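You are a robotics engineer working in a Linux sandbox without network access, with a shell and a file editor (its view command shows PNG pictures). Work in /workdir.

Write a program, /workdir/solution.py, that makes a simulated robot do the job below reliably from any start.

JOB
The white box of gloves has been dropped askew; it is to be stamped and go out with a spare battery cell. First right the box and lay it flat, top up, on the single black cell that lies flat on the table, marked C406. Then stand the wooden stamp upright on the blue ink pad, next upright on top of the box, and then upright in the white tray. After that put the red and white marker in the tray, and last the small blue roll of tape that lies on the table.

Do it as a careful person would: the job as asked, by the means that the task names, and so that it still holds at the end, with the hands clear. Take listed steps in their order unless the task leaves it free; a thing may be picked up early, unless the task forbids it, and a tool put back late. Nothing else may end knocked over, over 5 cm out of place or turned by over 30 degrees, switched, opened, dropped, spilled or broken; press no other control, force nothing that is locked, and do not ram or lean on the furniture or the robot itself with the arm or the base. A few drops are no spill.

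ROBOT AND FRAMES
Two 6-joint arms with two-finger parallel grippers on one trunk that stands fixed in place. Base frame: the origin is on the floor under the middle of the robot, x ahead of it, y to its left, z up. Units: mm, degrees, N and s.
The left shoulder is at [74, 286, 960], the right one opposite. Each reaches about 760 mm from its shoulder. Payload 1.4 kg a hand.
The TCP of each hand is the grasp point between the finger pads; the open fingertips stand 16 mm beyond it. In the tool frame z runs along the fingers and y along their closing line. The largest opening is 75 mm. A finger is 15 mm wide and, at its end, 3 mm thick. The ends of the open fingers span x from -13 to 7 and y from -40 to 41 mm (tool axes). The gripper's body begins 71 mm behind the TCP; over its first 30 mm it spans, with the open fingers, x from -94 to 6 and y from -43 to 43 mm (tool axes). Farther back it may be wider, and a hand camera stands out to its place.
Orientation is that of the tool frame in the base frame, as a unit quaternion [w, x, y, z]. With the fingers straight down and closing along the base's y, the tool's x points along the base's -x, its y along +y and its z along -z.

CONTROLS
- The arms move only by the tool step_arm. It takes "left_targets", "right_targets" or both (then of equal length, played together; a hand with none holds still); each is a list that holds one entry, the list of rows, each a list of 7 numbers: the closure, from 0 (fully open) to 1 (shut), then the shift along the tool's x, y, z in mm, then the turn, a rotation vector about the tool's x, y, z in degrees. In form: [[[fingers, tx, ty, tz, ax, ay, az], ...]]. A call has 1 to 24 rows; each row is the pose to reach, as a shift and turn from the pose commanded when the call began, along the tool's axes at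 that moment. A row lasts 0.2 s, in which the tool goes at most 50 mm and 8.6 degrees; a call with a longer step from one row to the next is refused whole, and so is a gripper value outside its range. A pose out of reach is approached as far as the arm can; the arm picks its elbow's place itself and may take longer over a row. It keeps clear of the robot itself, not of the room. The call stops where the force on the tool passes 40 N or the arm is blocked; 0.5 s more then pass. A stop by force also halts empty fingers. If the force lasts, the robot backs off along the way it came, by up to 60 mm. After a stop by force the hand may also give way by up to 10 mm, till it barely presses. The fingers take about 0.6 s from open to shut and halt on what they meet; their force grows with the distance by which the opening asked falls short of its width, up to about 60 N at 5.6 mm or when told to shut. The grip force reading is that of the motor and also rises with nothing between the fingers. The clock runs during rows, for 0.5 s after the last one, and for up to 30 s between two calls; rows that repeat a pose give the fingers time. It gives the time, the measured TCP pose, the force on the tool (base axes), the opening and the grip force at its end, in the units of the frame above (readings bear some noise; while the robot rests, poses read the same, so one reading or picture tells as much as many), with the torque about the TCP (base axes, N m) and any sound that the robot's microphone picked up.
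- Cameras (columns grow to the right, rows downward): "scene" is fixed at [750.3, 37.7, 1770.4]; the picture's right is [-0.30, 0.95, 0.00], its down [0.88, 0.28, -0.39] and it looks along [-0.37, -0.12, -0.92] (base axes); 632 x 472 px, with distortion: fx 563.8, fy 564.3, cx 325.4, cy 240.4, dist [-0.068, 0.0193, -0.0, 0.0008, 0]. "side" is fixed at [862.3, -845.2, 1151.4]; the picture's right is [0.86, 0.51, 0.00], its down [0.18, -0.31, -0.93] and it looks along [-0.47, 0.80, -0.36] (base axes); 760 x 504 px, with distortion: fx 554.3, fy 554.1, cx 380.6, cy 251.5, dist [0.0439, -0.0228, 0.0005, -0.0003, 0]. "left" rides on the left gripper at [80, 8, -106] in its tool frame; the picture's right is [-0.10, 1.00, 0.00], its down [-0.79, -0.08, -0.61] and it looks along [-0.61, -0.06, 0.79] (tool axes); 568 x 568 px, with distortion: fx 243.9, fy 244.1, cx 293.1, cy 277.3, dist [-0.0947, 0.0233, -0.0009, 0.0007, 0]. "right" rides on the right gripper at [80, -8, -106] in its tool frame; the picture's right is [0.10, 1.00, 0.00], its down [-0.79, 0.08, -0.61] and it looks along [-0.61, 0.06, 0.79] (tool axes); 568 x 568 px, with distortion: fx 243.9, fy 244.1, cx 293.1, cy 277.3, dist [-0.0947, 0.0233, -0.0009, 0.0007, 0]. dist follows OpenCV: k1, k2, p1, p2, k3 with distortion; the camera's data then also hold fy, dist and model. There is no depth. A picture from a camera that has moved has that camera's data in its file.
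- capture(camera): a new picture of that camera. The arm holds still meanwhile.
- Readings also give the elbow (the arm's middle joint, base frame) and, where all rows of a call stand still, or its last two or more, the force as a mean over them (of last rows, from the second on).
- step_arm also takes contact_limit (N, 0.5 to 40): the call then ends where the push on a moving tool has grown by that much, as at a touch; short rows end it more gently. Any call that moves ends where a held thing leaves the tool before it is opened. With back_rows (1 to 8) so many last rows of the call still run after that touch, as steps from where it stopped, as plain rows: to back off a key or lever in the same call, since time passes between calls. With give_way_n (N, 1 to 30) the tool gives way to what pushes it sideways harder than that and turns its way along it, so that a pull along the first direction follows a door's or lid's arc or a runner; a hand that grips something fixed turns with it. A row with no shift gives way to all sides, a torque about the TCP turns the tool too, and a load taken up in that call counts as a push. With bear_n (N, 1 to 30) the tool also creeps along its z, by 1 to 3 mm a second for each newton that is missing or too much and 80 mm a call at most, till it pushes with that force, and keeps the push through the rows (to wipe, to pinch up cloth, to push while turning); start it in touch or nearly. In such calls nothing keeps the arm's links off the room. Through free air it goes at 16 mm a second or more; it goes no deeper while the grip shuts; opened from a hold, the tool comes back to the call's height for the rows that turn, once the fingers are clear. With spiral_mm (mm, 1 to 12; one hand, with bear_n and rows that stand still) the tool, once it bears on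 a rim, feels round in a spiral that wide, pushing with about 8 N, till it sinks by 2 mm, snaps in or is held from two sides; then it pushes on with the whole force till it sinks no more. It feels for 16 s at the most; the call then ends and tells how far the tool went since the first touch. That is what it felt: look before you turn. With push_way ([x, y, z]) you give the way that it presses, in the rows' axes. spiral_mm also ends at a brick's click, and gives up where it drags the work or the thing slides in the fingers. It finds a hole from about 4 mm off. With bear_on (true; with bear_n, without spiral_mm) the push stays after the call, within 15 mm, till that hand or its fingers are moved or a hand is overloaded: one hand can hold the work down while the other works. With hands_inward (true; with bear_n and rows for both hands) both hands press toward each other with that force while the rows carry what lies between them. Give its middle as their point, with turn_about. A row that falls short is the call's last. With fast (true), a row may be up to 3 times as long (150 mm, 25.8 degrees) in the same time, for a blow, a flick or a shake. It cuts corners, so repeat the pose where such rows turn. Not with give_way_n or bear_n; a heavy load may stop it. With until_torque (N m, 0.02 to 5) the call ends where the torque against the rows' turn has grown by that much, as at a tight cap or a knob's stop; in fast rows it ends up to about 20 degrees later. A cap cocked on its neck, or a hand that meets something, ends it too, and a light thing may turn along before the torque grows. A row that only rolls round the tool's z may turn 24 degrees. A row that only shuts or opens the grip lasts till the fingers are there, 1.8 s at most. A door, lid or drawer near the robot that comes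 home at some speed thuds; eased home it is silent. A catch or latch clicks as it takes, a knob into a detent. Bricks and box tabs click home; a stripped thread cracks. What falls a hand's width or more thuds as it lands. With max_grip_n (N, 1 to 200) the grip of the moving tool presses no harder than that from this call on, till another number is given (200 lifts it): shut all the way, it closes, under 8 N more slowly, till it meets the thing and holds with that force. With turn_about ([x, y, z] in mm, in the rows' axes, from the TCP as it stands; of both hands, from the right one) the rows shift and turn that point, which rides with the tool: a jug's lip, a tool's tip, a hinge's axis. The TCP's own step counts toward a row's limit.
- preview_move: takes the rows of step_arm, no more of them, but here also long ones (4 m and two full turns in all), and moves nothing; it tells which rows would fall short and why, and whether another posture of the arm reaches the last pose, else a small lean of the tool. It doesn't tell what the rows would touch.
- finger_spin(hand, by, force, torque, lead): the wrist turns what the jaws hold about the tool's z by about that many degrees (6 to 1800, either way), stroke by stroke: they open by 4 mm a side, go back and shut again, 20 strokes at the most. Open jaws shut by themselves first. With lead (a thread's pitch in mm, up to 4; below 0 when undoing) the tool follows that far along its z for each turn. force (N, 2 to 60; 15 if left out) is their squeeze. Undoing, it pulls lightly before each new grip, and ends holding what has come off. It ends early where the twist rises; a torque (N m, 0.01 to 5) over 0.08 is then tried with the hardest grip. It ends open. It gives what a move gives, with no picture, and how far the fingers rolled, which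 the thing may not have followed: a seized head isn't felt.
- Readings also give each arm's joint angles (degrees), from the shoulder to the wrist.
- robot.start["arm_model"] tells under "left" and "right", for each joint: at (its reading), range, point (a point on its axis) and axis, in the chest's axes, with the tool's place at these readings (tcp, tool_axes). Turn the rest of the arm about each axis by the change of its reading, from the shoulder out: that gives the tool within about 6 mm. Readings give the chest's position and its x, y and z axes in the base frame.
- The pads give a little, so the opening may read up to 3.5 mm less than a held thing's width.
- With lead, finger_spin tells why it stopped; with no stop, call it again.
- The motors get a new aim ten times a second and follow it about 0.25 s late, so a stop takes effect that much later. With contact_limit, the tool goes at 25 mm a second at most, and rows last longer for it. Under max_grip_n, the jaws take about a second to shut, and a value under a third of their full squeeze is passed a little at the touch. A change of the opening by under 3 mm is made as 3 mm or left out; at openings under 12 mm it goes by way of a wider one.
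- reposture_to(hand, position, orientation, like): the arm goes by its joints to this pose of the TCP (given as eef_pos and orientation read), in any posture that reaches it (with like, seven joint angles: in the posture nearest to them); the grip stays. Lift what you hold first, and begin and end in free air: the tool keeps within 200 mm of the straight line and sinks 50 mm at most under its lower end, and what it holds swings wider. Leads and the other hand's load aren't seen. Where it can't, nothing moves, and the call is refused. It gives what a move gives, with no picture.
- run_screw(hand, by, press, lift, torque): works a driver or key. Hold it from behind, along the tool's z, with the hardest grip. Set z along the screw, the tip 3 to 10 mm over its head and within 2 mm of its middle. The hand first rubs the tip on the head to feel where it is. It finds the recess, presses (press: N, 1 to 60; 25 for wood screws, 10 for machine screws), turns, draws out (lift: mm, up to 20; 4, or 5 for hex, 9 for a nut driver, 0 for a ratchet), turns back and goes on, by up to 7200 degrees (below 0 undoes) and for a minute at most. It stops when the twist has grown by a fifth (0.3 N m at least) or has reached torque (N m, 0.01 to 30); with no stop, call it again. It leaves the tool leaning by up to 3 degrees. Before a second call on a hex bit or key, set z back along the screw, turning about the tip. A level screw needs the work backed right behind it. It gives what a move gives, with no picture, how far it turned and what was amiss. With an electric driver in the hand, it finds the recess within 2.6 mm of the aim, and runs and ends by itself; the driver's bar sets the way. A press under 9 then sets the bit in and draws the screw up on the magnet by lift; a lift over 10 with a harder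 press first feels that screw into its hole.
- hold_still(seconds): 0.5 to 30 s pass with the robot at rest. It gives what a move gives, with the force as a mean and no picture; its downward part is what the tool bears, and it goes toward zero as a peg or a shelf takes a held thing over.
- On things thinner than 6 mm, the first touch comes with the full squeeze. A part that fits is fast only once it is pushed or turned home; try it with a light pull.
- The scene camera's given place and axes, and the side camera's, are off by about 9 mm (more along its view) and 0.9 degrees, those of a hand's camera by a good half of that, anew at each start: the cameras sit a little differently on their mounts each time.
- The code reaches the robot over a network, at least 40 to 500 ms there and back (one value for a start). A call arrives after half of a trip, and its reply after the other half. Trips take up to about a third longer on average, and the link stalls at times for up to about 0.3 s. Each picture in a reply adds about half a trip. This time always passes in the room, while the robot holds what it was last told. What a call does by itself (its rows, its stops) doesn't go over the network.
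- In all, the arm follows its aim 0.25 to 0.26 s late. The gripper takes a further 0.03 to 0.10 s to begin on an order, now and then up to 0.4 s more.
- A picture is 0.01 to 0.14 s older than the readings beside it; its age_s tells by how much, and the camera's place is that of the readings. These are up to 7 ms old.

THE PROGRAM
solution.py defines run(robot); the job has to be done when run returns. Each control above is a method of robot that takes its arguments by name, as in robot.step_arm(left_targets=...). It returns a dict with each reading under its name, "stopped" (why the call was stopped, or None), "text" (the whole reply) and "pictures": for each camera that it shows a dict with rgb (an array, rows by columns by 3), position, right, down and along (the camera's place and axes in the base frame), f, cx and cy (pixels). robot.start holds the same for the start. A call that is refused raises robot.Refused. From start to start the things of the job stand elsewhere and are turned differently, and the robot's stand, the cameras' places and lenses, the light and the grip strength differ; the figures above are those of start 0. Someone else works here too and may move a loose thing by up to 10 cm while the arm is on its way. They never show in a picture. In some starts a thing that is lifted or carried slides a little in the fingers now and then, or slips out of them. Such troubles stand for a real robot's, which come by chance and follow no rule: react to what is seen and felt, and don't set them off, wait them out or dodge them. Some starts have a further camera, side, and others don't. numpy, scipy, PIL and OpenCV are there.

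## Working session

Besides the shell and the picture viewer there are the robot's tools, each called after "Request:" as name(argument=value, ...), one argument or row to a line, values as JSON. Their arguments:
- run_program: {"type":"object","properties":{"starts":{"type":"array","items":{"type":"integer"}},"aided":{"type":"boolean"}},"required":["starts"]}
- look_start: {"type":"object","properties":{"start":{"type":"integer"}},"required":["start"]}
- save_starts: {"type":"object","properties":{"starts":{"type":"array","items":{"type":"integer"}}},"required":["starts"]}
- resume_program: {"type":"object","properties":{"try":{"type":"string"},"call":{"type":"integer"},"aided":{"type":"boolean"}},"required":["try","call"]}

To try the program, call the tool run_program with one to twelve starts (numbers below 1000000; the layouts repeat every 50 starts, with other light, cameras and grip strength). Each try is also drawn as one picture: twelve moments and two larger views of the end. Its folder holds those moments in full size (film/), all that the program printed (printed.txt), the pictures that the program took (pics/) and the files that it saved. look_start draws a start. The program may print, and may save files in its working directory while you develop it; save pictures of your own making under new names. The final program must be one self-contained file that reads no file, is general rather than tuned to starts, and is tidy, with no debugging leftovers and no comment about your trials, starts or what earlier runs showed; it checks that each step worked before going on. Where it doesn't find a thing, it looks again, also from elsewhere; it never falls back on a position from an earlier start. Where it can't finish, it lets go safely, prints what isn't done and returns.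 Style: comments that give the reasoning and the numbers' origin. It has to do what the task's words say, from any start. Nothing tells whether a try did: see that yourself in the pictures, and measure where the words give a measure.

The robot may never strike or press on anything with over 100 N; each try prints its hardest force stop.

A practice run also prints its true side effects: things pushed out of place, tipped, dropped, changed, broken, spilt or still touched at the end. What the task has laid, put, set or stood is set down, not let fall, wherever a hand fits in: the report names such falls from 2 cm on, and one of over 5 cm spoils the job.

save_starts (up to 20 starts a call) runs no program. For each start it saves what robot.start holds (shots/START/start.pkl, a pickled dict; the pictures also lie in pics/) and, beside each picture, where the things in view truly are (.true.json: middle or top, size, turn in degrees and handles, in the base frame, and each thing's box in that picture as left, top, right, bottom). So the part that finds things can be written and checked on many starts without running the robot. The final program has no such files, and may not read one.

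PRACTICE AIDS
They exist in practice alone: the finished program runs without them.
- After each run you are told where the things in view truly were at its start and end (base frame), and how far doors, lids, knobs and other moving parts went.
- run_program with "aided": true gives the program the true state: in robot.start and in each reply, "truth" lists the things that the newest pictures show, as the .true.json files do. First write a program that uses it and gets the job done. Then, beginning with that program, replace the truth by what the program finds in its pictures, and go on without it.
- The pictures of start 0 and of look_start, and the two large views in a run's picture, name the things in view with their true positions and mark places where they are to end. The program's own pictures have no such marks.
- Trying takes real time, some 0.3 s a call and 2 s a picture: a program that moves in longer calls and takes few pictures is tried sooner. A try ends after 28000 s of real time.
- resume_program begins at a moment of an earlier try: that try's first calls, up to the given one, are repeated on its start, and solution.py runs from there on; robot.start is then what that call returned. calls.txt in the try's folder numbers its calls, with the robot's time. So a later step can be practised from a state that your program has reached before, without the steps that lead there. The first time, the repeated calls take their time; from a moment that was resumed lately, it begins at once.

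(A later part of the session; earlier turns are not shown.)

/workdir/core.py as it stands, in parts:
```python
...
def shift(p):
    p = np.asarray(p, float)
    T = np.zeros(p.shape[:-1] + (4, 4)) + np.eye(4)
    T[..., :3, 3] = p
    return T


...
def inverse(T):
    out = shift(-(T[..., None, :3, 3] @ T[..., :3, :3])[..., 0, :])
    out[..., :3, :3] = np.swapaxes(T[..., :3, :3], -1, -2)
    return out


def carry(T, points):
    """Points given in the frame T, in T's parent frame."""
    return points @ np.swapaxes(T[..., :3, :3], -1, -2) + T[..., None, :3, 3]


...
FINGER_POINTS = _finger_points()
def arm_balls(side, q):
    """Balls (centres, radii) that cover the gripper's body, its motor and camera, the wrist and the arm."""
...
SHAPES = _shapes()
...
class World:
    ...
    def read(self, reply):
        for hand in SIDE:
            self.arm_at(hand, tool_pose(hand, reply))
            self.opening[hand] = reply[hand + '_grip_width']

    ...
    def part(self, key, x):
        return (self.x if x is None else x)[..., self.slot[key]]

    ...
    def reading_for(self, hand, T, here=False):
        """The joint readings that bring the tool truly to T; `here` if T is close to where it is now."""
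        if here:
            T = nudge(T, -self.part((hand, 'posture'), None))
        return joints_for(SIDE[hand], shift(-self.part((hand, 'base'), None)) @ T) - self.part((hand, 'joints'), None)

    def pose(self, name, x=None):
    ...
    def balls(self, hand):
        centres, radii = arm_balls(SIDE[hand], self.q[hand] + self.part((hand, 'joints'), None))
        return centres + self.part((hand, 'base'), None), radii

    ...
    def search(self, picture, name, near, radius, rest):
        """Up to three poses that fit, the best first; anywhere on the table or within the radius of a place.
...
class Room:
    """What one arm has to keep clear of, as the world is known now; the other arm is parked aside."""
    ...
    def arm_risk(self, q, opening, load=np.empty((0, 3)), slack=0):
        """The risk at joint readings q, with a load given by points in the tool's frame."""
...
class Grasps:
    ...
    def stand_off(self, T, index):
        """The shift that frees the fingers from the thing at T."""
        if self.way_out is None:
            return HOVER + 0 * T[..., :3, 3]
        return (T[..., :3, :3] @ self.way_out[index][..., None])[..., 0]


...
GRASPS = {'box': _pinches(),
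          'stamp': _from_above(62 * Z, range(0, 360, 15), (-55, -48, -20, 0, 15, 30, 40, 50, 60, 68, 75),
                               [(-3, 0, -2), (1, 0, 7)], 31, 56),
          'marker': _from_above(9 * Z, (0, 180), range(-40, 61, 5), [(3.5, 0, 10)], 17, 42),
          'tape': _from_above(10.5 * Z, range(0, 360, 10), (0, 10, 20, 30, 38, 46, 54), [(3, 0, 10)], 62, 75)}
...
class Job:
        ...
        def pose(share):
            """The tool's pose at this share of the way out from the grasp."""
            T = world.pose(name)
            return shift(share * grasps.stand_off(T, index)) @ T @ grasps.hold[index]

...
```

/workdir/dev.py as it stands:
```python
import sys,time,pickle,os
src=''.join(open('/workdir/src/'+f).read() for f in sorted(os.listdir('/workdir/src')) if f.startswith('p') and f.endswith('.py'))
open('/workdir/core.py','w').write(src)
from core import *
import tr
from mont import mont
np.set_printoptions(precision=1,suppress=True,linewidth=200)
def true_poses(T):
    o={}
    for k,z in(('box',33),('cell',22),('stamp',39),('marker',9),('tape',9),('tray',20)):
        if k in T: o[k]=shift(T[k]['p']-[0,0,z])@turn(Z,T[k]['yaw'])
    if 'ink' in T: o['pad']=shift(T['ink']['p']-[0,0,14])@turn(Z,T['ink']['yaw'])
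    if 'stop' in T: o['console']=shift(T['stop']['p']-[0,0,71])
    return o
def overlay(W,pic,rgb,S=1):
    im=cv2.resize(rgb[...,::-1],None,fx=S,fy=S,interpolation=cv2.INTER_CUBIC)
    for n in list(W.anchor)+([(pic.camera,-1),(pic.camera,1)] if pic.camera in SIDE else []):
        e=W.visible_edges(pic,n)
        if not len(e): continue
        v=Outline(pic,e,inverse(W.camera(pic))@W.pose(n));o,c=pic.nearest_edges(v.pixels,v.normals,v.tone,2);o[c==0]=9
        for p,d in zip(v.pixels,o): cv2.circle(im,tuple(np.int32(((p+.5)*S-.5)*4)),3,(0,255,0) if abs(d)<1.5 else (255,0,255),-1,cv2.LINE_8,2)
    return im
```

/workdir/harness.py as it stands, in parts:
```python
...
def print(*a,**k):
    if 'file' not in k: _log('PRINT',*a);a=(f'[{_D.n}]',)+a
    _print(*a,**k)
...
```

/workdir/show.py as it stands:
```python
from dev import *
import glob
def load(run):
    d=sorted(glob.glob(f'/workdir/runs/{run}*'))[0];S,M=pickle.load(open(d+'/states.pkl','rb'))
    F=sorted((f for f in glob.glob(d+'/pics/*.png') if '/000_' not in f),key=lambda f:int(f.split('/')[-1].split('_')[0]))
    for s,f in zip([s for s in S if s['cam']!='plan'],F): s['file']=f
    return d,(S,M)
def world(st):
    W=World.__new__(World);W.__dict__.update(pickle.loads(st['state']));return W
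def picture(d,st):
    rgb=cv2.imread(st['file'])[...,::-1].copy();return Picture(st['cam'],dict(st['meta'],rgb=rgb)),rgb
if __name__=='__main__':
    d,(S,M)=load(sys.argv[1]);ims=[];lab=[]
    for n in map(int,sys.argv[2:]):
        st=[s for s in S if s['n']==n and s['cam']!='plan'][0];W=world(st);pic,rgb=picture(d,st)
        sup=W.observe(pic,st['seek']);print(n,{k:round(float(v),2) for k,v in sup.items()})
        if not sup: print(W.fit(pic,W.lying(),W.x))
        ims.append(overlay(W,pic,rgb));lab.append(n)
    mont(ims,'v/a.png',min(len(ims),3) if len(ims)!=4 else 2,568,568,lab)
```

Request:
run_program(
  starts=[42,49],
  aided=true,
)

```text
start 42: the program ran to its end; ended at 565 s after 265 calls; force stops 0; side effects: none; picture: runs/036_start42/film.png
truly, at the start (base frame, mm): sealed box of gloves middle [599.0, 123.0, 793.0], turned -83.0 degrees; battery cell middle [706.0, -159.0, 742.0], turned 18.0 degrees; rubber stamp middle [381.0, 96.0, 759.0], turned 104.0 degrees; ink top [505.0, -101.0, 734.0], turned 134.0 degrees; marker pen middle [389.0, 250.0, 729.0], turned -78.0 degrees; white counting tray middle [620.0, 142.0, 740.0], turned -90.0 degrees; insulating tape middle [472.0, 305.0, 729.0], turned -53.0 degrees; ink pad middle [479.0, -126.0, 728.0], turned 134.0 degrees; red stop button middle [651.0, 368.0, 791.0], slid to 0.0 (shut 0.0, open 8.0); rear clamp switch middle [651.0, 423.0, 777.0], turned to 0.0 degrees (shut 0.0, open 90.0)
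truly, at the end (base frame, mm): sealed box of gloves middle [710.0, -162.0, 798.0], turned -123.0 degrees; battery cell middle [706.0, -159.0, 742.0], turned 18.0 degrees; rubber stamp middle [598.0, 86.0, 763.0], turned -180.0 degrees; ink top [505.0, -96.0, 734.0], turned 133.0 degrees; white counting tray top [620.0, 150.0, 723.0], turned -90.0 degrees; marker pen middle [626.0, 147.0, 733.0], turned -30.0 degrees; white counting tray middle [620.0, 150.0, 740.0], turned -90.0 degrees; insulating tape middle [646.0, 194.0, 733.0], turned -85.0 degrees
truly, parts that move: red stop button slides from 0 (shut) to 8 (open) mm: 0 at the start, 0 to 0 on the way, 0 at the end; rear clamp switch turns from 0 (shut) to 90 (open) degrees: 0 at the start, 0 to 0 on the way, 0 at the end; front clamp switch turns from 0 (shut) to 90 (open) degrees: 0 at the start, 0 to 0 on the way, 0 at the end; side clamp switch turns from 0 (shut) to 90 (open) degrees: 0 at the start, 0 to 0 on the way, 0 at the end; short yellow clamp slides from 0 (shut) to 20 (open) mm: 0 at the start, 0 to 0 on the way, 0 at the end; tall yellow clamp slides from 0 (shut) to 20 (open) mm: 0 at the start, 0 to 0 on the way, 0 at the end; near black pusher slides from 0 (shut) to 20 (open) mm: 0 at the start, 0 to 0 on the way, 0 at the end; far black pusher slides from 0 (shut) to 12 (open) mm: 0 at the start, 0 to 0 on the way, 0 at the end
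[50] Trying again: the fingers do not get around the box.
[265] end t 564 cpu 125

start 49: the program ran to its end; ended at 420 s after 211 calls; force stops 0; side effects: none; picture: runs/036_start49/film.png
truly, at the start (base frame, mm): sealed box of gloves middle [559.0, 81.0, 793.0], turned -83.0 degrees; battery cell middle [618.0, -172.0, 742.0], turned -129.0 degrees; rubber stamp middle [300.0, -9.0, 759.0], turned 171.0 degrees; ink top [410.0, -191.0, 734.0], turned 174.0 degrees; marker pen middle [290.0, 114.0, 729.0], turned -142.0 degrees; white counting tray middle [580.0, 100.0, 740.0], turned -90.0 degrees; insulating tape middle [518.0, 263.0, 729.0], turned 125.0 degrees; ink pad middle [406.0, -227.0, 728.0], turned 174.0 degrees; red stop button middle [551.0, 368.0, 791.0], slid to 0.0 (shut 0.0, open 8.0); rear clamp switch middle [551.0, 423.0, 777.0], turned to 0.0 degrees (shut 0.0, open 90.0)
truly, at the end (base frame, mm): sealed box of gloves middle [613.0, -176.0, 798.0], turned -98.0 degrees; battery cell middle [618.0, -172.0, 742.0], turned -129.0 degrees; rubber stamp middle [550.0, 44.0, 763.0], turned -90.0 degrees; ink top [410.0, -191.0, 734.0], turned 174.0 degrees; white counting tray top [580.0, 100.0, 723.0], turned -90.0 degrees; marker pen middle [579.0, 107.0, 733.0], turned -30.0 degrees; white counting tray middle [580.0, 100.0, 740.0], turned -90.0 degrees; insulating tape middle [614.0, 147.0, 733.0], turned 78.0 degrees; blue reset button middle [551.0, 586.0, 771.0], slid to -0.0 (shut 0.0, open 4.0); side clamp switch middle [551.0, 532.0, 777.0], turned to 0.0 degrees (shut 0.0, open 90.0); console power switch middle [551.0, 641.0, 777.0], turned to 90.0 degrees (shut 0.0, open 90.0); front clamp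 switch middle [551.0, 477.0, 777.0], turned to 0.0 degrees (shut 0.0, open 90.0); rear clamp switch middle [551.0, 423.0, 777.0], turned to 0.0 degrees (shut 0.0, open 90.0); red stop button middle [551.0, 368.0, 791.0], slid to 0.0 (shut 0.0, open 8.0)
truly, parts that move: red stop button slides from 0 (shut) to 8 (open) mm: 0 at the start, 0 to 0 on the way, 0 at the end; rear clamp switch turns from 0 (shut) to 90 (open) degrees: 0 at the start, 0 to 0 on the way, 0 at the end; blue reset button slides from 0 (shut) to 4 (open) mm: -0 at the start, -0 to -0 on the way, -0 at the end; side clamp switch turns from 0 (shut) to 90 (open) degrees: 0 at the start, 0 to 0 on the way, 0 at the end; console power switch turns from 0 (shut) to 90 (open) degrees: 90 at the start, 90 to 90 on the way, 90 at the end; front clamp switch turns from 0 (shut) to 90 (open) degrees: 0 at the start, 0 to 0 on the way, 0 at the end; tall yellow clamp slides from 0 (shut) to 20 (open) mm: 0 at the start, 0 to 0 on the way, 0 at the end; short yellow clamp slides from 0 (shut) to 20 (open) mm: 0 at the start, 0 to 0 on the way, 0 at the end
[211] end t 419 cpu 77
```

```bash
cd /workdir; head -60 runs/036_start42/log.txt | cut -c1-200; cat chk.py; cat t42.py | head -40
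```

```text
[5] look scene 3.8s box95 pad100 sta99 mar100 tap100 con96 cel90 tra95 MOVED ['box', 'pad', 'stamp', 'marker', 'tape', 'console', 'cell', 'tray'] d 0.0 0.0 err 
[7] look right 0.7s box97 pad100 sta94 tap92 con90 cel98  d 17.7 2.2 err 
[9] look right 0.6s box95 pad91 sta97 mar80 tap97 con93 cel92  d 4.2 0.6 err cel4
[11] look right 0.5s box97 pad96 sta99 con96 cel94  d 2.6 0.4 err cel4
[15] look left 1.0s box94 pad95 sta100 mar95 tap100 con97 cel91 tra71  d 10.7 0.5 err cel4
[17] look left 0.7s box97 pad97 sta100 cel92 tra59  d 2.9 0.6 err cel5
[19] look left 0.6s box96 pad93 sta100 mar88 tap98 con96 cel95 tra58  d 0.3 0.4 err cel5
[21] PLAN box cell 5.4s (4.7, 'right', 1304, array([-86.,   1.,  33.]), array([ 0., -6.]), 70)
[21] BARE box cell 9.8s (4.7, 'right', 1304, array([-86.,   1.,  33.]), array([ 0., -6.]), 70)
[26] look right 0.5s box95 pad90 mar62 tra89  d 5.8 1.0 err cel5
[29]  bring 3 miss [2.  0.6 9.5] 1.6 z 793
[30] look right 1.4s box75 pad53 mar46 tra84  d 2.0 0.5 err pad9 cel5
[33]  bring 3 miss [ 1.9 -0.8  8.4] 1.6 z 793
[34] look right 1.6s box83 pad29 tra85  d 3.1 0.2 err pad12 cel5
[37]  bring 3 miss [ 4.  -3.6  8.2] 1.7 z 793
[38] look right 2.3s box81 pad0 tra79  d 3.1 0.4 err box7 pad26 cel5
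[40]  bring 2 miss [ 2.3  0.2 11.9] 2.4 z 793
[42] look right 4.3s box72 pad13 tra78 MOVED ['box'] d 1.6 0.4 err box14 pad45 cel5
[44]  bring 2 miss [-2.8  4.9 13.3] 3.0 z 793
[46] look right 4.6s box39 tra84  d 3.7 0.2 err box33 pad52 mar4 tra4
[48]  bring 2 miss [-1.7  4.9 10.9] 2.8 z 793
[50] look right 4.2s box89 pad5 tra84 mar81 con83 MOVED ['box'] d 2.0 0.2 err pad55 cel5 tra6
[50] PRINT Trying again: the fingers do not get around the box.
[56] look scene 0.5s box96 pad82 sta99 mar100 tap100 con98 cel91 tra93  d 0.0 0.0 err pad5 cel4 tra4
[56] PLAN box cell 8.1s (7.2, 'right', 10513, array([87. , 40.1, 32. ]), array([0., 0.]), 40)
[56] BARE box cell 14.0s (5.1, 'right', 10717, array([79. , 44.1, 32. ]), array([0., 6.]), 30)
[63] look right 1.3s box90 pad100 sta94 mar99 tap100 con78  d 7.7 1.1 err pad5 cel5 tra4
[66]  bring 3 miss [1.6 2.3 4.9] 0.5 z 793
[67] look right 1.1s box94 sta64 mar67 tap98 con68  d 2.2 0.3 err pad5 cel5 tra4
[70]  bring 3 miss [ 0.7 -1.3 -1.6] 0.3 z 794
[71] look right 1.4s box95 pad91 sta70 mar65 tap98 con73  d 1.6 0.1 err pad5 cel5 tra4
[72]  bring 1 miss [ 1.7 -0.7  2.3] 0.2 z 794
[73] look right 1.0s box92 mar72 tap90 con69  d 1.0 0.1 err pad5 cel5 tra4
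[74]  bring 1 miss [ 0.4 -1.   2.6] 0.4 z 794
[76] look right 0.9s box86 pad58 tap100 con75  d 2.6 0.1 err pad5 cel5 tra4
[78]  bring 1 miss [-0.3 -0.  -0.8] 0.4 z 849
[79] look right 1.1s pad65 tap100 con74 tra65 box91  d 3.8 0.5 err pad6 cel5 held box (array([594., 174., 839.]), -83.0, 3) est tilt 3 w 65.6
[83] look scene 0.6s pad99 sta99 mar100 tap100 con98 cel86 tra100 box96  d 0.0 0.0 err pad4 cel5 held box (array([ 712., -159.,  861.]), -122.0, 1) est tilt 0 w 65.5
[84] look right 0.5s cel89 box92  d 3.2 0.6 err pad4 cel5 held box (array([ 712., -159.,  861.]), -122.0, 1) est tilt 1 w 65.5
[85]  bring 1 miss [-1.4  0.9  3.3] 0.2 z 842
[86] look right 0.6s cel87 box93  d 2.6 0.3 err box4 pad5 cel5 held box (array([ 707., -163.,  844.]), -123.0, 0) est tilt 1 w 65.5
[87]  bring 1 miss [-0.1 -0.2 -0. ] 0.3 z 819
[88] look right 0.6s cel95 box90  d 3.8 1.2 err box4 pad5 cel6 held box (array([ 709., -163.,  818.]), -123.0, 1) est tilt 1 w 65.5
[89]  bring 1 miss [ 1.1 -0.3 -2. ] 0.5 z 807
[92] look right 1.0s cel100 box94  d 3.6 0.3 err pad4 cel5 held box (array([ 710., -163.,  798.]), -123.0, 0) est tilt 1 w 65.5
[95] look right 0.8s box94 cel97 tra96  d 1.4 0.4 err pad5 cel6
[95] PLAN stamp pad 0.4s (0.6, 'right', 448, array([-2.2,  3.8, 41.7]), array([0., 0.]), 0)
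[100] look right 0.5s box99 pad100 sta99 mar77 tap96 con97 cel100 tra97  d 1.0 0.8 err cel5
[103]  bring 3 miss [0.1 0.1 0.3] 0.3 z 823
[104] look right 0.7s pad100 sta100 mar83 tap100 tra99  d 0.6 0.5 err cel5
[106]  bring 2 miss [-1.  -0.4 -0.1] 0.2 z 798
[107] look right 0.5s pad100 sta100 mar79 tap100 tra96  d 1.2 0.2 err cel5
[108]  bring 1 miss [0.9 1.3 1.1] 0.2 z 779
[110] look right 0.5s pad100 sta100 mar72 tap100 tra98  d 0.7 0.1 err cel5
[111]  bring 1 miss [ 0.7 -0.6 -1.4] 0.2 z 779
[113] look right 0.5s pad100 sta100 mar69 tra95  d 0.7 0.1 err cel5
[115]  bring 1 miss [-0.6 -0.1 -2.8] 0.5 z 834
[116] look right 0.5s box92 pad98 mar84 tra98 sta98  d 1.6 0.2 err cel5 held stamp (array([380.,  94., 810.]), 104.0, 1) est tilt 1 w 29.2
[118] look scene 0.7s box99 pad100 mar100 tap100 con96 cel90 tra100 sta0  d 0.0 0.0 err sta4 mar4 cel4 held stamp (array([ 509., -100.,  830.]), 132.0, 1) est tilt 1 w 29.2
[119] look right 0.6s box97 pad91 mar55 cel98 tra93 sta99  d 4.3 0.3 err mar4 cel4 held stamp (array([ 509., -100.,  830.]), 132.0, 1) est tilt 1 w 29.2
import sys,glob,re
for run in sys.argv[1:]:
  for d in sorted(glob.glob(f'runs/{run}*'),key=lambda s:(s.split('_')[0],int(s.split('start')[-1]))):
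    try: L=open(d+'/log.txt').read().split('\n')
    except Exception: continue
    pl=[re.search(r"PLAN (\w+) (\w+) \S+ (?:\(([\d.]+), '(\w))?",l) for l in L if 'PLAN' in l]
    print(d[5:],' '.join(f'{m[1][:3]}>{m[2][:3]}:{m[3]}{m[4]}' for m in pl))
    for l in L:
        if 'TEXT' in l or ('PRINT' in l and 'end t' not in l) or 'Error' in l or 'File' in l: print('    ',l[:200])
        m=re.search(r'MOVED (\[.*?\])',l)
        n=int(l[1:l.index(']')]) if l.startswith('[') else 0
        if m and n>20 and m[1]!="['console']": print('    ',l[:170])
        elif ' err ' in l and n>18:
            e=[x for x in re.findall(r'([a-z]{3})(\d+)',l.split(' err ')[1].split('held')[0]) if x[0]!='con' and int(x[1])>9]
            if e: print('    ',l[:170])
import glob,re,sys
name=sys.argv[1]
for d in sorted(sum([glob.glob(f'runs/{a}*') for a in sys.argv[2:]],[])):
    o=[]
    for l in open(d+'/log.txt'):
        if 'held '+name in l and 'scene' not in l:
            s=re.search(name[:3]+r'(\d+)',l.split(' d ')[0]);e=re.search(name[:3]+r'(\d+)',l.split(' err ')[1].split('held')[0]);t=re.search(r', (\d+)\) est tilt (\d+)',l)
            o.append(f"s{s[1] if s else '-'} e{e[1] if e else 0} t{t[1]}/{t[2]}")
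    if o: print(d[5:].replace('_start',':').ljust(11),' | '.join(o))
```

```bash
cd /workdir; head -75 runs/035_start49/calls.txt | awk '{printf "%s:%s:%s ",$1,$2,substr($4,1,4)}'; echo; ls runs/035_start49/pics/*.png | head -32 | xargs -n1 basename | tr '\n' ' '; echo;  head -42 runs/036_start49/log.txt | cut -c1-200
```

```text
1:1.3:hold 2:6.4:step 3:11.4:step 4:11.7:capt 5:19.8:step 6:20.1:capt 7:23.6:step 8:23.9:capt 9:27.5:step 10:27.8:capt 11:34.3:step 12:35.5:step 13:39.5:step 14:39.8:capt 15:43.5:step 16:43.8:capt 17:47.5:step 18:47.8:capt 19:54.1:step 20:55.3:step 21:70.5:step 22:73.3:step 23:76.1:step 24:77.3:step 25:77.6:capt 26:80.2:step 27:80.5:capt 28:82.4:step 29:82.7:capt 30:84.8:step 31:85.1:capt 32:87.5:step 33:88.9:step 34:90.3:step 35:90.6:capt 36:93.0:step 37:97.0:step 38:97.3:capt 39:102.9:step 40:103.2:capt 41:104.1:capt 42:106.5:step 43:106.8:capt 44:109.4:step 45:109.7:capt 46:112.1:step 47:113.5:step 48:116.8:step 49:118.4:step 50:118.7:capt 51:121.0:hold 52:124.2:step 53:124.5:capt 54:125.4:capt 55:128.1:step 56:128.4:capt 57:130.8:step 58:131.1:capt 59:133.4:step 60:136.8:step 61:138.4:step 62:138.7:capt 63:141.0:step 64:143.2:step 65:143.4:capt 66:147.5:step 67:153.1:step 68:154.0:step 69:155.4:step 70:155.7:capt 71:158.9:step 72:159.2:capt 73:161.6:step 74:161.8:capt 75:164.4:step 
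000_left.png 000_right.png 000_scene.png 000_side.png 006_scene.png 009_right.png 011_right.png 014_right.png 020_left.png 022_left.png 025_left.png 035_right.png 037_right.png 040_right.png 042_right.png 047_right.png 051_right.png 054_scene.png 055_right.png 057_right.png 060_right.png 066_right.png 070_scene.png 071_right.png 073_right.png 075_right.png 081_right.png 084_right.png 091_right.png 093_right.png 095_right.png 099_right.png 
[4] look scene 4.2s box100 pad100 sta100 mar100 tap100 con98 cel97 tra96 MOVED ['box', 'pad', 'stamp', 'marker', 'tape', 'console', 'cell', 'tray'] d 0.0 0.0 err 
[6] look right 0.6s box96 pad99 sta98 tap100 con94 cel85  d 8.7 4.3 err 
[8] look right 0.6s box94 pad100 sta100 mar92 tap100 con69 cel87  d 4.2 0.6 err 
[10] look right 0.8s box96 pad93 tap95 con95 cel95  d 1.6 0.5 err 
[14] look left 0.7s box93 pad99 sta99 mar98 tap100 con98 cel94 tra73  d 10.2 2.9 err 
[16] look left 0.6s box94 pad100 sta100 cel96 tra91  d 2.0 0.5 err 
[18] look left 0.6s box96 pad96 tap97 con96 cel97 tra63  d 1.3 0.3 err 
[20] PLAN box cell 5.1s (5.6, 'right', 718, array([-90.,  33.,  32.]), array([-6., -6.]), 30)
[20] BARE box cell 4.7s (4.6, 'right', 9994, array([99. , 44.1, 32. ]), array([6., 6.]), 20)
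[25] look right 0.5s box91 cel100 tra94  d 2.2 1.2 err 
[27]  bring 2 miss [-0.1  0.5 -0.5] 0.1 z 794
[28] look right 0.5s box82 pad63 cel100 tra93  d 1.9 0.2 err 
[30]  bring 2 miss [-0.1 -0.2 -0.2] 0.2 z 794
[31] look right 0.5s box84 cel100 tra85  d 2.4 0.1 err 
[32]  bring 1 miss [-0.8  0.4 -0.2] 0.3 z 794
[33] look right 0.5s box84 cel98 tra82  d 1.1 0.1 err 
[34]  bring 1 miss [0.2 1.2 1.4] 0.5 z 794
[36] look right 0.4s box85 cel100 tra82  d 1.0 0.1 err 
[38]  bring 1 miss [ 3.  -0.2  0.7] 0.6 z 849
[39] look right 0.6s cel100 tra86 box77  d 3.5 0.8 err box5 held box (array([561.,  80., 844.]), -83.0, 2) est tilt 2 w 66.0
[41] look scene 0.6s pad99 sta100 mar100 tap100 con97 cel82 tra100 box93  d 0.0 0.0 err  held box (array([ 620., -181.,  858.]), -100.0, 1) est tilt 1 w 66.0
[42] look right 0.6s pad74 cel90 tra83 box86  d 2.7 1.5 err box4 held box (array([ 620., -181.,  858.]), -100.0, 1) est tilt 2 w 66.0
[43]  bring 1 miss [ 0.2 -0.1  0.1] 0.4 z 844
[44] look right 0.7s pad62 cel88 tra85 box87  d 2.1 0.3 err  held box (array([ 614., -177.,  840.]), -99.0, 2) est tilt 1 w 66.0
[45]  bring 1 miss [-0.9 -0.4 -0.4] 0.6 z 821
[46] look right 0.7s pad80 cel87 box85  d 2.1 0.6 err  held box (array([ 612., -177.,  817.]), -99.0, 2) est tilt 1 w 66.0
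[47]  bring 1 miss [-0.3  0.7 -0.3] 0.7 z 809
[50] look right 0.9s pad91 cel74 box84  d 1.8 0.4 err  held box (array([ 613., -175.,  798.]), -98.0, 1) est tilt 1 w 66.0
[53] look right 0.8s box95 pad75 cel90  d 2.8 0.7 err 
[53] PLAN stamp pad 0.4s (0.5, 'right', 360, array([ 2.2,  3.8, 41.7]), array([0., 0.]), 0)
[57] look right 0.6s box96 pad100 sta100 mar87 tap100 cel97 tra99  d 2.3 0.5 err 
[59]  bring 2 miss [ 0.1 -0.8 -0.2] 0.3 z 823
[60] look right 0.5s box94 pad81 sta99 mar87 cel100 tra97  d 0.6 0.4 err 
[61]  bring 1 miss [-1.8  0.1  0.6] 0.3 z 798
[62] look right 0.5s box93 pad84 sta97 mar86 cel100 tra99  d 1.6 0.2 err 
[63]  bring 1 miss [-0.5  0.   0.2] 0.2 z 779
[65] look right 0.4s box89 pad87 sta96 mar82 cel100 tra95  d 0.4 0.2 err 
[67]  bring 1 miss [-1.  -1.2 -0.3] 0.2 z 834
[68] look right 0.5s box94 pad89 mar89 cel100 tra99 sta95  d 0.6 0.4 err  held stamp (array([299., -11., 813.]), 171.0, 0) est tilt 0 w 29.5
[70] look scene 0.4s box100 pad100 mar96 tap100 con98 cel82 tra100 sta0  d 0.0 0.0 err  held stamp (array([ 410., -191.,  831.]), 174.0, 0) est tilt 1 w 29.5
[71] look right 0.6s box99 pad81 mar90 cel65 tra100 sta99  d 3.0 0.2 err  held stamp (array([ 410., -191.,  831.]), 174.0, 0) est tilt 1 w 29.5
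[72]  bring 1 miss [-0.9  1.1 -2.1] 0.3 z 839
```

```bash
cd /workdir; export OMP_NUM_THREADS=1 OPENBLAS_NUM_THREADS=1; cat > t46.py <<'E'
from show import *
d,(S,M)=load('036_start42')
for n in (21,26,30,34):
    st=[s for s in S if s['n']==n][0];W=world(st);g=GRASPS['box'];k=1304
    T=W.pose('box')
    if n in(21,26):
      for share in (1.15,0):
        P=shift(share*g.stand_off(T,k))@T@g.hold[k];q=W.reading_for('right',P)
        c,r=arm_balls(1,q+W.part(('right','joints'),None));c=c+W.part(('right','base'),None)
        L=carry(inverse(W.pose('pad')),c)
        gap=np.min([(s.planes[:,:3]@L.T+s.planes[:,3:]).max(0) for s in SHAPES['pad'].solids],0)-r
        o=np.argsort(gap)[:4];print(n,share,'q',q,[(int(i),round(gap[i],1),L[i].round(),r[i]) for i in o],'low',(c[:,2]-r).min(),(c[:,2]-r).argmin(),Room(W,'right','box').arm_risk(q[None],75))
        print(P[:3,:3].round(2).tolist())
    else:
        c,r=W.balls('right');L=carry(inverse(W.pose('pad')),c)
        gap=np.min([(s.planes[:,:3]@L.T+s.planes[:,3:]).max(0) for s in SHAPES['pad'].solids],0)-r
        o=np.argsort(gap)[:4];print(n,[(int(i),round(gap[i],1),L[i].round(),r[i]) for i in o],W.pose('pad')[:3,3])
for m in M:
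    if 24<m[0]<50: print(m[0],'aim',m[4],'q-aim',m[5]-m[4],'F',m[7])
E
python t46.py; python - <<'E'
import cv2,numpy as np,glob
print(glob.glob('/workdir/runs/036_start42/film/*'))
a=cv2.imread('/workdir/runs/035_start42/film/03_100s.png');print(a.shape)
a=cv2.resize(a[130:380,170:420],None,fx=4,fy=4,interpolation=cv2.INTER_CUBIC);a=(255*(a/255.)**.6).astype('u1')
cv2.imwrite('/workdir/v/a.png',a)
E
```

```text
21 1.15 q [ 17.9  77.5  90.7 -77.6  39.1 -89. ] [(2, np.float64(11.0), array([ 35., -19.,  44.]), np.float64(17.0)), (5, np.float64(11.1), array([ 13., -29.,  44.]), np.float64(17.0)), (8, np.float64(11.3), array([ -9., -38.,  44.]), np.float64(17.0)), (11, np.float64(11.4), array([-31., -48.,  44.]), np.float64(17.0))] low 747.1406770793878 2 [1.]
[[0.92, 0.01, 0.39], [-0.39, -0.0, 0.92], [0.01, -1.0, -0.0]]
21 0 q [ 22.8  78.4  87.6 -75.6  43.9 -89. ] [(2, np.float64(10.8), array([ 68., -43.,  44.]), np.float64(17.0)), (5, np.float64(11.0), array([ 46., -53.,  44.]), np.float64(17.0)), (8, np.float64(11.1), array([ 24., -62.,  44.]), np.float64(17.0)), (26, np.float64(18.4), array([30., 85., 73.]), np.float64(39.0))] low 746.9999628660921 2 [0.5]
[[0.92, 0.01, 0.39], [-0.39, -0.0, 0.92], [0.01, -1.0, -0.0]]
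26 1.15 q [ 17.9  77.5  90.7 -77.6  39.1 -89. ] [(2, np.float64(11.0), array([ 35., -19.,  44.]), np.float64(17.0)), (5, np.float64(11.1), array([ 13., -29.,  44.]), np.float64(17.0)), (8, np.float64(11.3), array([ -9., -38.,  44.]), np.float64(17.0)), (11, np.float64(11.4), array([-31., -48.,  44.]), np.float64(17.0))] low 747.1406770793878 2 [1.]
[[0.92, 0.01, 0.39], [-0.39, -0.0, 0.92], [0.01, -1.0, -0.0]]
26 0 q [ 22.8  78.4  87.6 -75.6  43.9 -89. ] [(2, np.float64(10.8), array([ 68., -43.,  44.]), np.float64(17.0)), (5, np.float64(11.0), array([ 46., -53.,  44.]), np.float64(17.0)), (8, np.float64(11.1), array([ 24., -62.,  44.]), np.float64(17.0)), (26, np.float64(18.4), array([30., 85., 73.]), np.float64(39.0))] low 746.9999628660921 2 [0.5]
[[0.92, 0.01, 0.39], [-0.39, -0.0, 0.92], [0.01, -1.0, -0.0]]
30 [(2, np.float64(18.0), array([ 35., -24.,  51.]), np.float64(17.0)), (5, np.float64(18.5), array([ 12., -33.,  51.]), np.float64(17.0)), (8, np.float64(19.0), array([-10., -43.,  52.]), np.float64(17.0)), (11, np.float64(19.5), array([-32., -52.,  53.]), np.float64(17.0))] [ 505.9 -116.2  720.1]
34 [(2, np.float64(17.7), array([ 43., -30.,  51.]), np.float64(17.0)), (5, np.float64(18.2), array([ 20., -39.,  51.]), np.float64(17.0)), (8, np.float64(18.7), array([ -2., -48.,  52.]), np.float64(17.0)), (11, np.float64(19.1), array([-24., -57.,  52.]), np.float64(17.0))] [ 505.5 -116.5  720.1]
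25 aim [ 17.7  70.1  96.2 -75.   39.2 -88.6] q-aim [ 0.2 -0.8  0.6  0.8 -0.1 -0.4] F [-2.8, -1.0, 2.9]
27 aim [ 18.5  78.9  88.4 -77.9  40.1 -87.4] q-aim [-0.  -1.2  0.  -0.7 -0.3  0.4] F [-6.8, -2.5, 8.2]
28 aim [ 17.9  78.5  89.3 -75.9  39.5 -89. ] q-aim [ 0.3 -0.8 -0.8 -2.8  0.1  1.6] F [1.3, 1.7, 1.8]
29 aim [ 18.2  78.6  89.7 -74.4  40.1 -89.5] q-aim [ 0.  -1.2 -0.8 -3.8 -0.2  1.6] F [1.2, 0.7, 4.0]
31 aim [ 19.6  79.1  89.5 -73.6  41.5 -89.9] q-aim [-0.8 -1.8 -0.5 -4.2 -0.8  1.9] F [0.8, -2.0, 3.6]
32 aim [ 20.1  79.3  89.  -73.6  41.8 -90.1] q-aim [-0.7 -2.  -0.1 -4.1 -0.1  1.9] F [-2.0, -2.6, 6.8]
33 aim [ 19.9  79.5  89.1 -73.6  40.9 -90.2] q-aim [-0.5 -2.1 -0.3 -4.1  0.8  2. ] F [0.4, -1.3, 6.3]
35 aim [ 22.4  79.9  87.9 -72.8  43.5 -90.3] q-aim [-1.2 -2.5 -0.2 -3.3  0.1  1.4] F [-2.8, -4.7, 7.6]
36 aim [ 22.7  80.3  88.3 -72.8  42.7 -89.3] q-aim [-1.4 -2.8 -0.5 -3.5  1.   0.6] F [-0.7, -3.2, 7.6]
37 aim [ 22.9  80.6  88.2 -72.8  42.5 -89.2] q-aim [-1.5 -3.  -0.4 -3.7  1.3  0.6] F [-0.3, -4.8, 9.4]
39 aim [ 25.   81.6  86.9 -72.9  45.  -89.4] q-aim [-1.4 -3.2 -0.6 -3.9  0.9  1.3] F [-0.4, -3.9, 10.2]
40 aim [ 24.7  81.7  87.6 -72.8  44.  -90. ] q-aim [-1.  -3.3 -1.2 -4.7  1.7  1.6] F [-0.4, -2.7, 9.4]
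41 aim [ 24.8  80.5  86.8 -75.   45.  -89.4] q-aim [-1.1 -2.  -0.5 -2.8  0.9  1.3] F [1.5, -3.5, 4.9]
43 aim [ 23.8  84.8  77.7 -67.3  35.6 -89. ] q-aim [-0.4 -3.1 -0.2 -5.8  0.8  1.5] F [-4.3, -3.6, 10.0]
44 aim [ 23.3  84.7  78.  -67.   35.5 -89.8] q-aim [-0.1 -3.  -0.5 -5.9  0.7  2.3] F [-2.9, -2.1, 9.1]
45 aim [ 24.3  83.8  77.9 -70.5  35.5 -88.6] q-aim [-1.  -2.  -0.6 -2.7  0.6  1.3] F [0.2, -2.1, 4.1]
47 aim [ 23.8  82.4  79.  -67.1  36.1 -89.6] q-aim [-0.5 -1.3 -1.2 -4.6 -0.   0.8] F [0.9, -0.7, 3.1]
48 aim [ 23.6  84.   79.4 -67.1  36.3 -88.5] q-aim [-0.3 -2.8 -1.4 -4.8  0.1 -0.1] F [1.4, -0.3, 5.9]
49 aim [ 24.5  83.2  78.3 -69.4  35.6 -89.6] q-aim [-1.  -2.  -0.4 -2.8  0.8  0.9] F [0.1, -2.2, 5.7]
['/workdir/runs/036_start42/film/09_404s.png', '/workdir/runs/036_start42/film/05_177s.png', '/workdir/runs/036_start42/film/11_565s.png', '/workdir/runs/036_start42/film/03_95s.png', '/workdir/runs/036_start42/film/10_534s.png', '/workdir/runs/036_start42/film/07_294s.png', '/workdir/runs/036_start42/film/00_0s.png', '/workdir/runs/036_start42/film/06_233s.png', '/workdir/runs/036_start42/film/08_348s.png', '/workdir/runs/036_start42/film/02_56s.png', '/workdir/runs/036_start42/film/01_21s.png', '/workdir/runs/036_start42/film/04_129s.png']
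(400, 640, 3)
```

View /workdir/v/a.png

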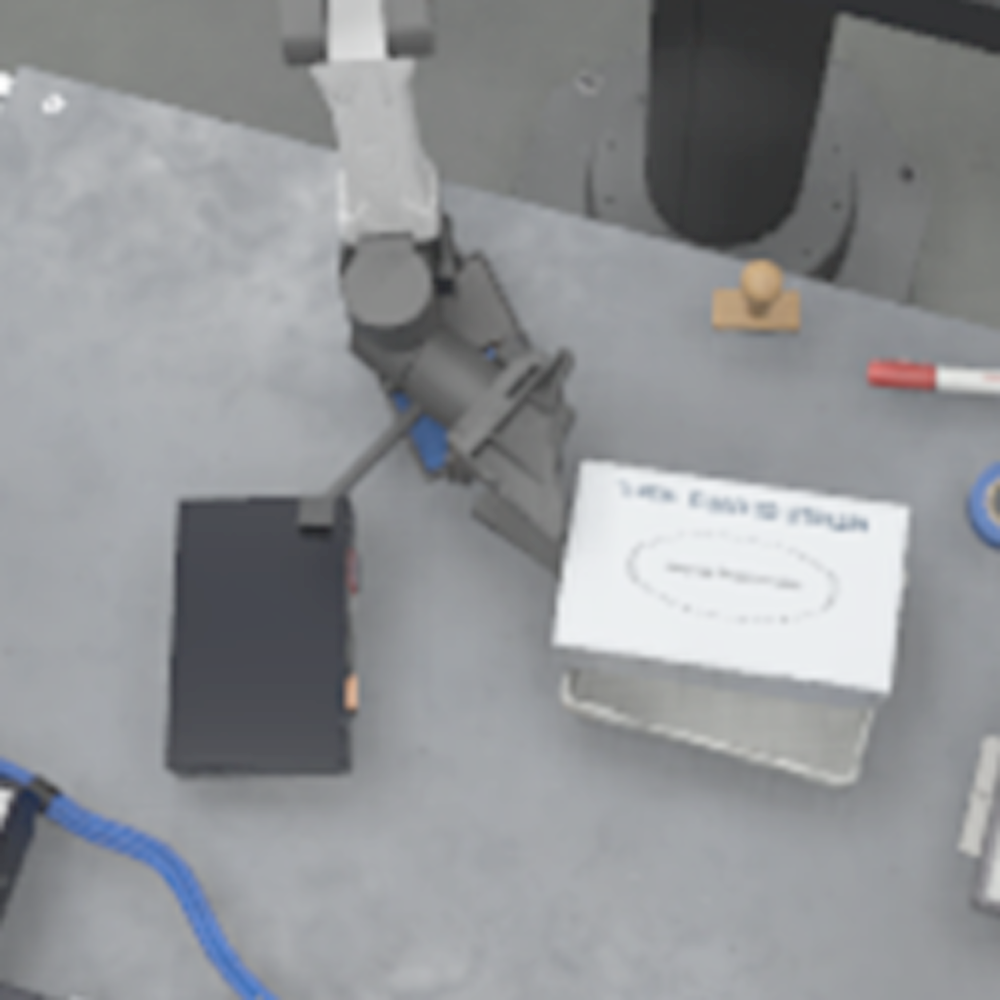

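```bash
cd /workdir; export OMP_NUM_THREADS=1 OPENBLAS_NUM_THREADS=1; cat > t47.py <<'E'
from show import *
d,(S,M)=load('036_start42')
st=[s for s in S if s['n']==21][0];W=world(st);g=GRASPS['box'];k=1304
T=W.pose('box')
for share in (1.15,1,.5,0):
    P=shift(share*g.stand_off(T,k))@T@g.hold[k]
    finger=FINGER_POINTS+37.5*Y;pts=np.vstack([finger,finger*[1,-1,1]])
    L=carry(inverse(W.pose('pad'))@P,pts)
    gap=np.min([(s.planes[:,:3]@L.T+s.planes[:,3:]).max(0) for s in SHAPES['pad'].solids],0)
    o=np.argsort(gap)[:4];print(share,[(round(gap[i],1),L[i].round(),pts[i].round()) for i in o])
print(FINGER_POINTS.shape)
E
python t47.py
cat > t48.py <<'E'
import glob,re,numpy as np,collections
R=collections.defaultdict(list)
for d in sorted(glob.glob('runs/0[23][0-9]_*')):
    try: L=open(d+'/log.txt').read().split('\n')
    except Exception: continue
    name=None
    for l in L:
        m=re.search(r'PLAN (\w+)',l)
        if m: name=m[1];k=0
        if 'held' in l or 'PRINT' in l: name=None
        m=re.search(r'bring (\d) miss \[(.*?)\] (\S+) z (\d+)',l)
        if m and name:
            v=np.array(m[2].split(),float);R[name,min(k,4)].append((np.linalg.norm(v),abs(v[2]),int(m[1]),d[5:]));k+=1
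for key in sorted(R):
    a=np.array([r[:2] for r in R[key]]);print(key,len(a),'len',np.percentile(a[:,0],[50,90,99]).round(1),'z',np.percentile(a[:,1],[50,90,99]).round(1),[(round(r[0],1),float(r[1]),r[2],r[3]) for r in sorted(R[key])[-4:]] if key[1]<3 else '')
E
python t48.py | sed 's/np.float64//g'; for f in t2.py t34.py t39.py; do echo "--- $f"; cat $f; done
```

```text
1.15 [(np.float64(0.4), array([ 54., -28.,  11.]), array([-94.,  62., -70.])), (np.float64(1.0), array([ 36., -36.,  12.]), array([-74.,  62., -70.])), (np.float64(3.2), array([ 57., -35.,  12.]), array([-94.,  61., -63.])), (np.float64(5.5), array([ 58., -41.,  12.]), array([-92.,  61., -57.]))]
1 [(np.float64(4.1), array([ 40., -40.,  11.]), array([-74.,  62., -70.])), (np.float64(4.6), array([ 59., -32.,  11.]), array([-94.,  62., -70.])), (np.float64(7.4), array([ 61., -38.,  12.]), array([-94.,  61., -63.])), (np.float64(8.6), array([ 62., -44.,  12.]), array([-92.,  61., -57.]))]
0.5 [(np.float64(14.6), array([ 54., -50.,  11.]), array([-74.,  62., -70.])), (np.float64(18.6), array([ 73., -42.,  11.]), array([-94.,  62., -70.])), (np.float64(19.3), array([ 73., -42.,  35.]), array([-94.,  38., -70.])), (np.float64(21.1), array([ 57., -57.,  12.]), array([-74.,  61., -63.]))]
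0 [(np.float64(25.1), array([ 68., -61.,  11.]), array([-74.,  62., -70.])), (np.float64(31.5), array([ 71., -67.,  12.]), array([-74.,  61., -63.])), (np.float64(32.7), array([ 87., -53.,  11.]), array([-94.,  62., -70.])), (np.float64(32.8), array([ 87., -53.,  35.]), array([-94.,  38., -70.]))]
(124, 3)
('box', 0) 85 len [1.5 2.1 6.7] z [0.7 1.6 6.1] [((3.8), 2.0, 3, '026_start29'), ((5.6), 4.9, 3, '036_start42'), ((6.1), 5.4, 3, '024_start30'), ((9.7), 9.5, 3, '036_start42')]
('box', 1) 85 len [1.4 2.  4.6] z [0.7 1.5 4.4] [((2.2), 2.1, 1, '026_start23'), ((2.2), 1.6, 3, '036_start42'), ((3.9), 3.6, 3, '024_start30'), ((8.6), 8.4, 3, '036_start42')]
('box', 2) 84 len [1.4 2.2 5.3] z [0.7 1.8 4.7] [((2.7), 2.6, 3, '024_start30'), ((2.9), 2.3, 1, '036_start42'), ((4.4), 4.0, 3, '030_start227'), ((9.8), 8.2, 3, '036_start42')]
('box', 3) 84 len [1.2 2.1 6.2] z [0.8 1.7 5.1] 
('box', 4) 108 len [ 2.5  3.8 11.6] z [ 1.2  2.7 10.5] 
('marker', 0) 95 len [1.4 2.4 4. ] z [0.7 2.1 3.3] [((3.3), 2.7, 3, '033_start1224'), ((3.7), 3.2, 3, '025_start30'), ((4.0), 3.8, 3, '026_start28'), ((4.1), 3.3, 3, '030_start230')]
('marker', 1) 90 len [1.4 2.  2.7] z [0.6 1.3 2.3] [((2.5), 1.8, 3, '036_start42'), ((2.6), 2.3, 3, '026_start36'), ((2.7), 0.0, 3, '031_start88807'), ((2.7), 2.6, 3, '029_start153')]
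('marker', 2) 90 len [1.2 2.  3.8] z [0.6 1.2 2.8] [((3.1), 2.7, 2, '027_start77'), ((3.5), 2.8, 2, '027_start74'), ((3.7), 1.5, 2, '026_start36'), ((4.8), 3.1, 2, '034_start4128')]
('marker', 3) 90 len [1.8 3.3 4. ] z [1.  2.4 3.3] 
('marker', 4) 32 len [1.4 2.1 3.5] z [0.8 1.4 2.3] 
('stamp', 0) 269 len [1.5 2.5 4.9] z [0.9 2.  4.7] [((4.8), 4.6, 3, '029_start152'), ((4.9), 4.8, 3, '034_start640023'), ((5.1), 4.9, 3, '026_start23'), ((5.3), 5.0, 3, '027_start74')]
('stamp', 1) 266 len [1.3 2.  4.5] z [0.7 1.6 4.4] [((4.3), 4.3, 3, '032_start1215'), ((4.9), 4.7, 3, '029_start152'), ((5.0), 4.8, 3, '026_start29'), ((5.7), 5.2, 3, '029_start152')]
('stamp', 2) 265 len [1.1 2.2 5.5] z [0.6 1.7 4.9] [((5.3), 4.9, 2, '029_start152'), ((5.7), 5.0, 2, '029_start152'), ((6.4), 6.1, 2, '030_start227'), ((7.5), 6.6, 2, '029_start152')]
('stamp', 3) 265 len [2.4 4.6 5.9] z [1.5 4.1 5.4] 
('stamp', 4) 86 len [1.5 3.8 7.9] z [1.  3.4 7.4] 
('tape', 0) 84 len [1.5 2.3 3.7] z [0.6 1.6 2.6] [((3.2), 0.3, 1, '030_start230'), ((3.5), 1.8, 3, '025_start27'), ((3.6), 2.9, 3, '028_start124'), ((3.9), 2.5, 3, '026_start25')]
('tape', 1) 83 len [1.3 1.9 2.5] z [0.6 1.3 1.9] [((2.1), 1.7, 1, '033_start1201'), ((2.2), 0.7, 1, '026_start33'), ((2.3), 0.5, 3, '025_start30'), ((3.8), 3.0, 3, '031_start31400')]
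('tape', 2) 82 len [1.2 1.9 3.5] z [0.5 1.6 2.6] [((2.7), 2.2, 2, '029_start153'), ((3.0), 2.1, 2, '029_start153'), ((3.5), 2.5, 2, '028_start9003'), ((3.7), 2.8, 2, '032_start1215')]
('tape', 3) 82 len [1.7 3.2 4.3] z [0.9 2.2 3.2] 
('tape', 4) 24 len [1.4 3.5 4.4] z [1.  2.6 3.4] 
--- t2.py
from dev import *
Z0={'box':33,'cell':22,'stamp':39,'pad':14,'marker':9,'tray':20,'tape':9,'console':71}
def one(s):
    st=tr.start(s);W=World(st);TT=true_poses(tr.truth(s));pic=Picture('scene',st['pictures']['scene']);t=time.time()
    sup=W.observe(pic,THINGS)
    e={n:(carry(W.pose(n),np.array([[0,0,Z0[n]]]))-carry(TT[n],np.array([[0,0,Z0[n]]])))[0,:2] for n in W.anchor if n in TT}
    m=np.median(list(e.values()),0)
    o=[]
    for n in THINGS:
        if n not in W.anchor: o.append(n[:3]+' -----');continue
        d=length(e[n]-m) if n in e else -1
        a=abs((heading(W.pose(n))-heading(TT[n])+SHAPES[n].period/2)%SHAPES[n].period-SHAPES[n].period/2) if n in TT and n not in('marker',) else 0
        o.append(f'{n[:3]} {100*W.trust.get(n,0):.0f}'+(f' !{d:.0f}' if d>10 else '')+(f' a{a:.0f}' if a>6 else ''))
    print(s,'%.0fs'%(time.time()-t),'|'.join(o),flush=True)
    return overlay(W,pic,st['pictures']['scene']['rgb'],2)
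if __name__=='__main__':
    L=list(map(int,sys.argv[1:])) or tr.S
    ims=[one(s) for s in L]
    mont(ims[:6],'v/a.png',3,640,480,L[:6])
--- t34.py
# true poses of a thing over a run
from show import *
d,(S,M)=load(sys.argv[1]);name=sys.argv[2];last=None
for s in S:
    if s['cam']!='plan' and name in s['truth']:
        p=s['truth'][name][:3];held=pickle.loads(s['state'])['holder'].get(name)
        if not held and (last is None or length(p[0]-last[0])>2): print(s['n'],s['cam'][0],*p,end=' | ')
        last=p
print()
--- t39.py
import glob,re,sys,collections
R=collections.defaultdict(list)
for d in sorted(sum([glob.glob(f'runs/{a}*') for a in sys.argv[1:]],[])):
    L=open(d+'/log.txt').read().split('\n');goal=None
    L=[l for l in L if 'look' in l or 'PLAN' in l or 'SHIFT' in l]
    for i,l in enumerate(L):
        m=re.search(r'PLAN (\w+) (\w+) \S+ \(',l)
        if m: goal=m[2][:3];name=m[1];first=True;prev=None
        elif goal and goal!='fre' and 'look scene' in l and first and re.search(name[:3]+r'\d+( MOVED \S+)? +d ',l) and 'look scene' not in L[i-1] and 'PLAN' not in L[i-1]:
            g=lambda s:int((re.search(goal+r'(\d+)',s.split(' d ')[0]) or [0,-1])[1])
            R[name[:3]+'>'+goal].append((g(l),g(L[i+1]),d[5:].replace('_start',':')));first=False
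for k,v in R.items():
    print(k,len(v),'scene<70:',sum(a<70 for a,b,_ in v),'both<70:',[x for x in v if max(x[:2])<70])
```

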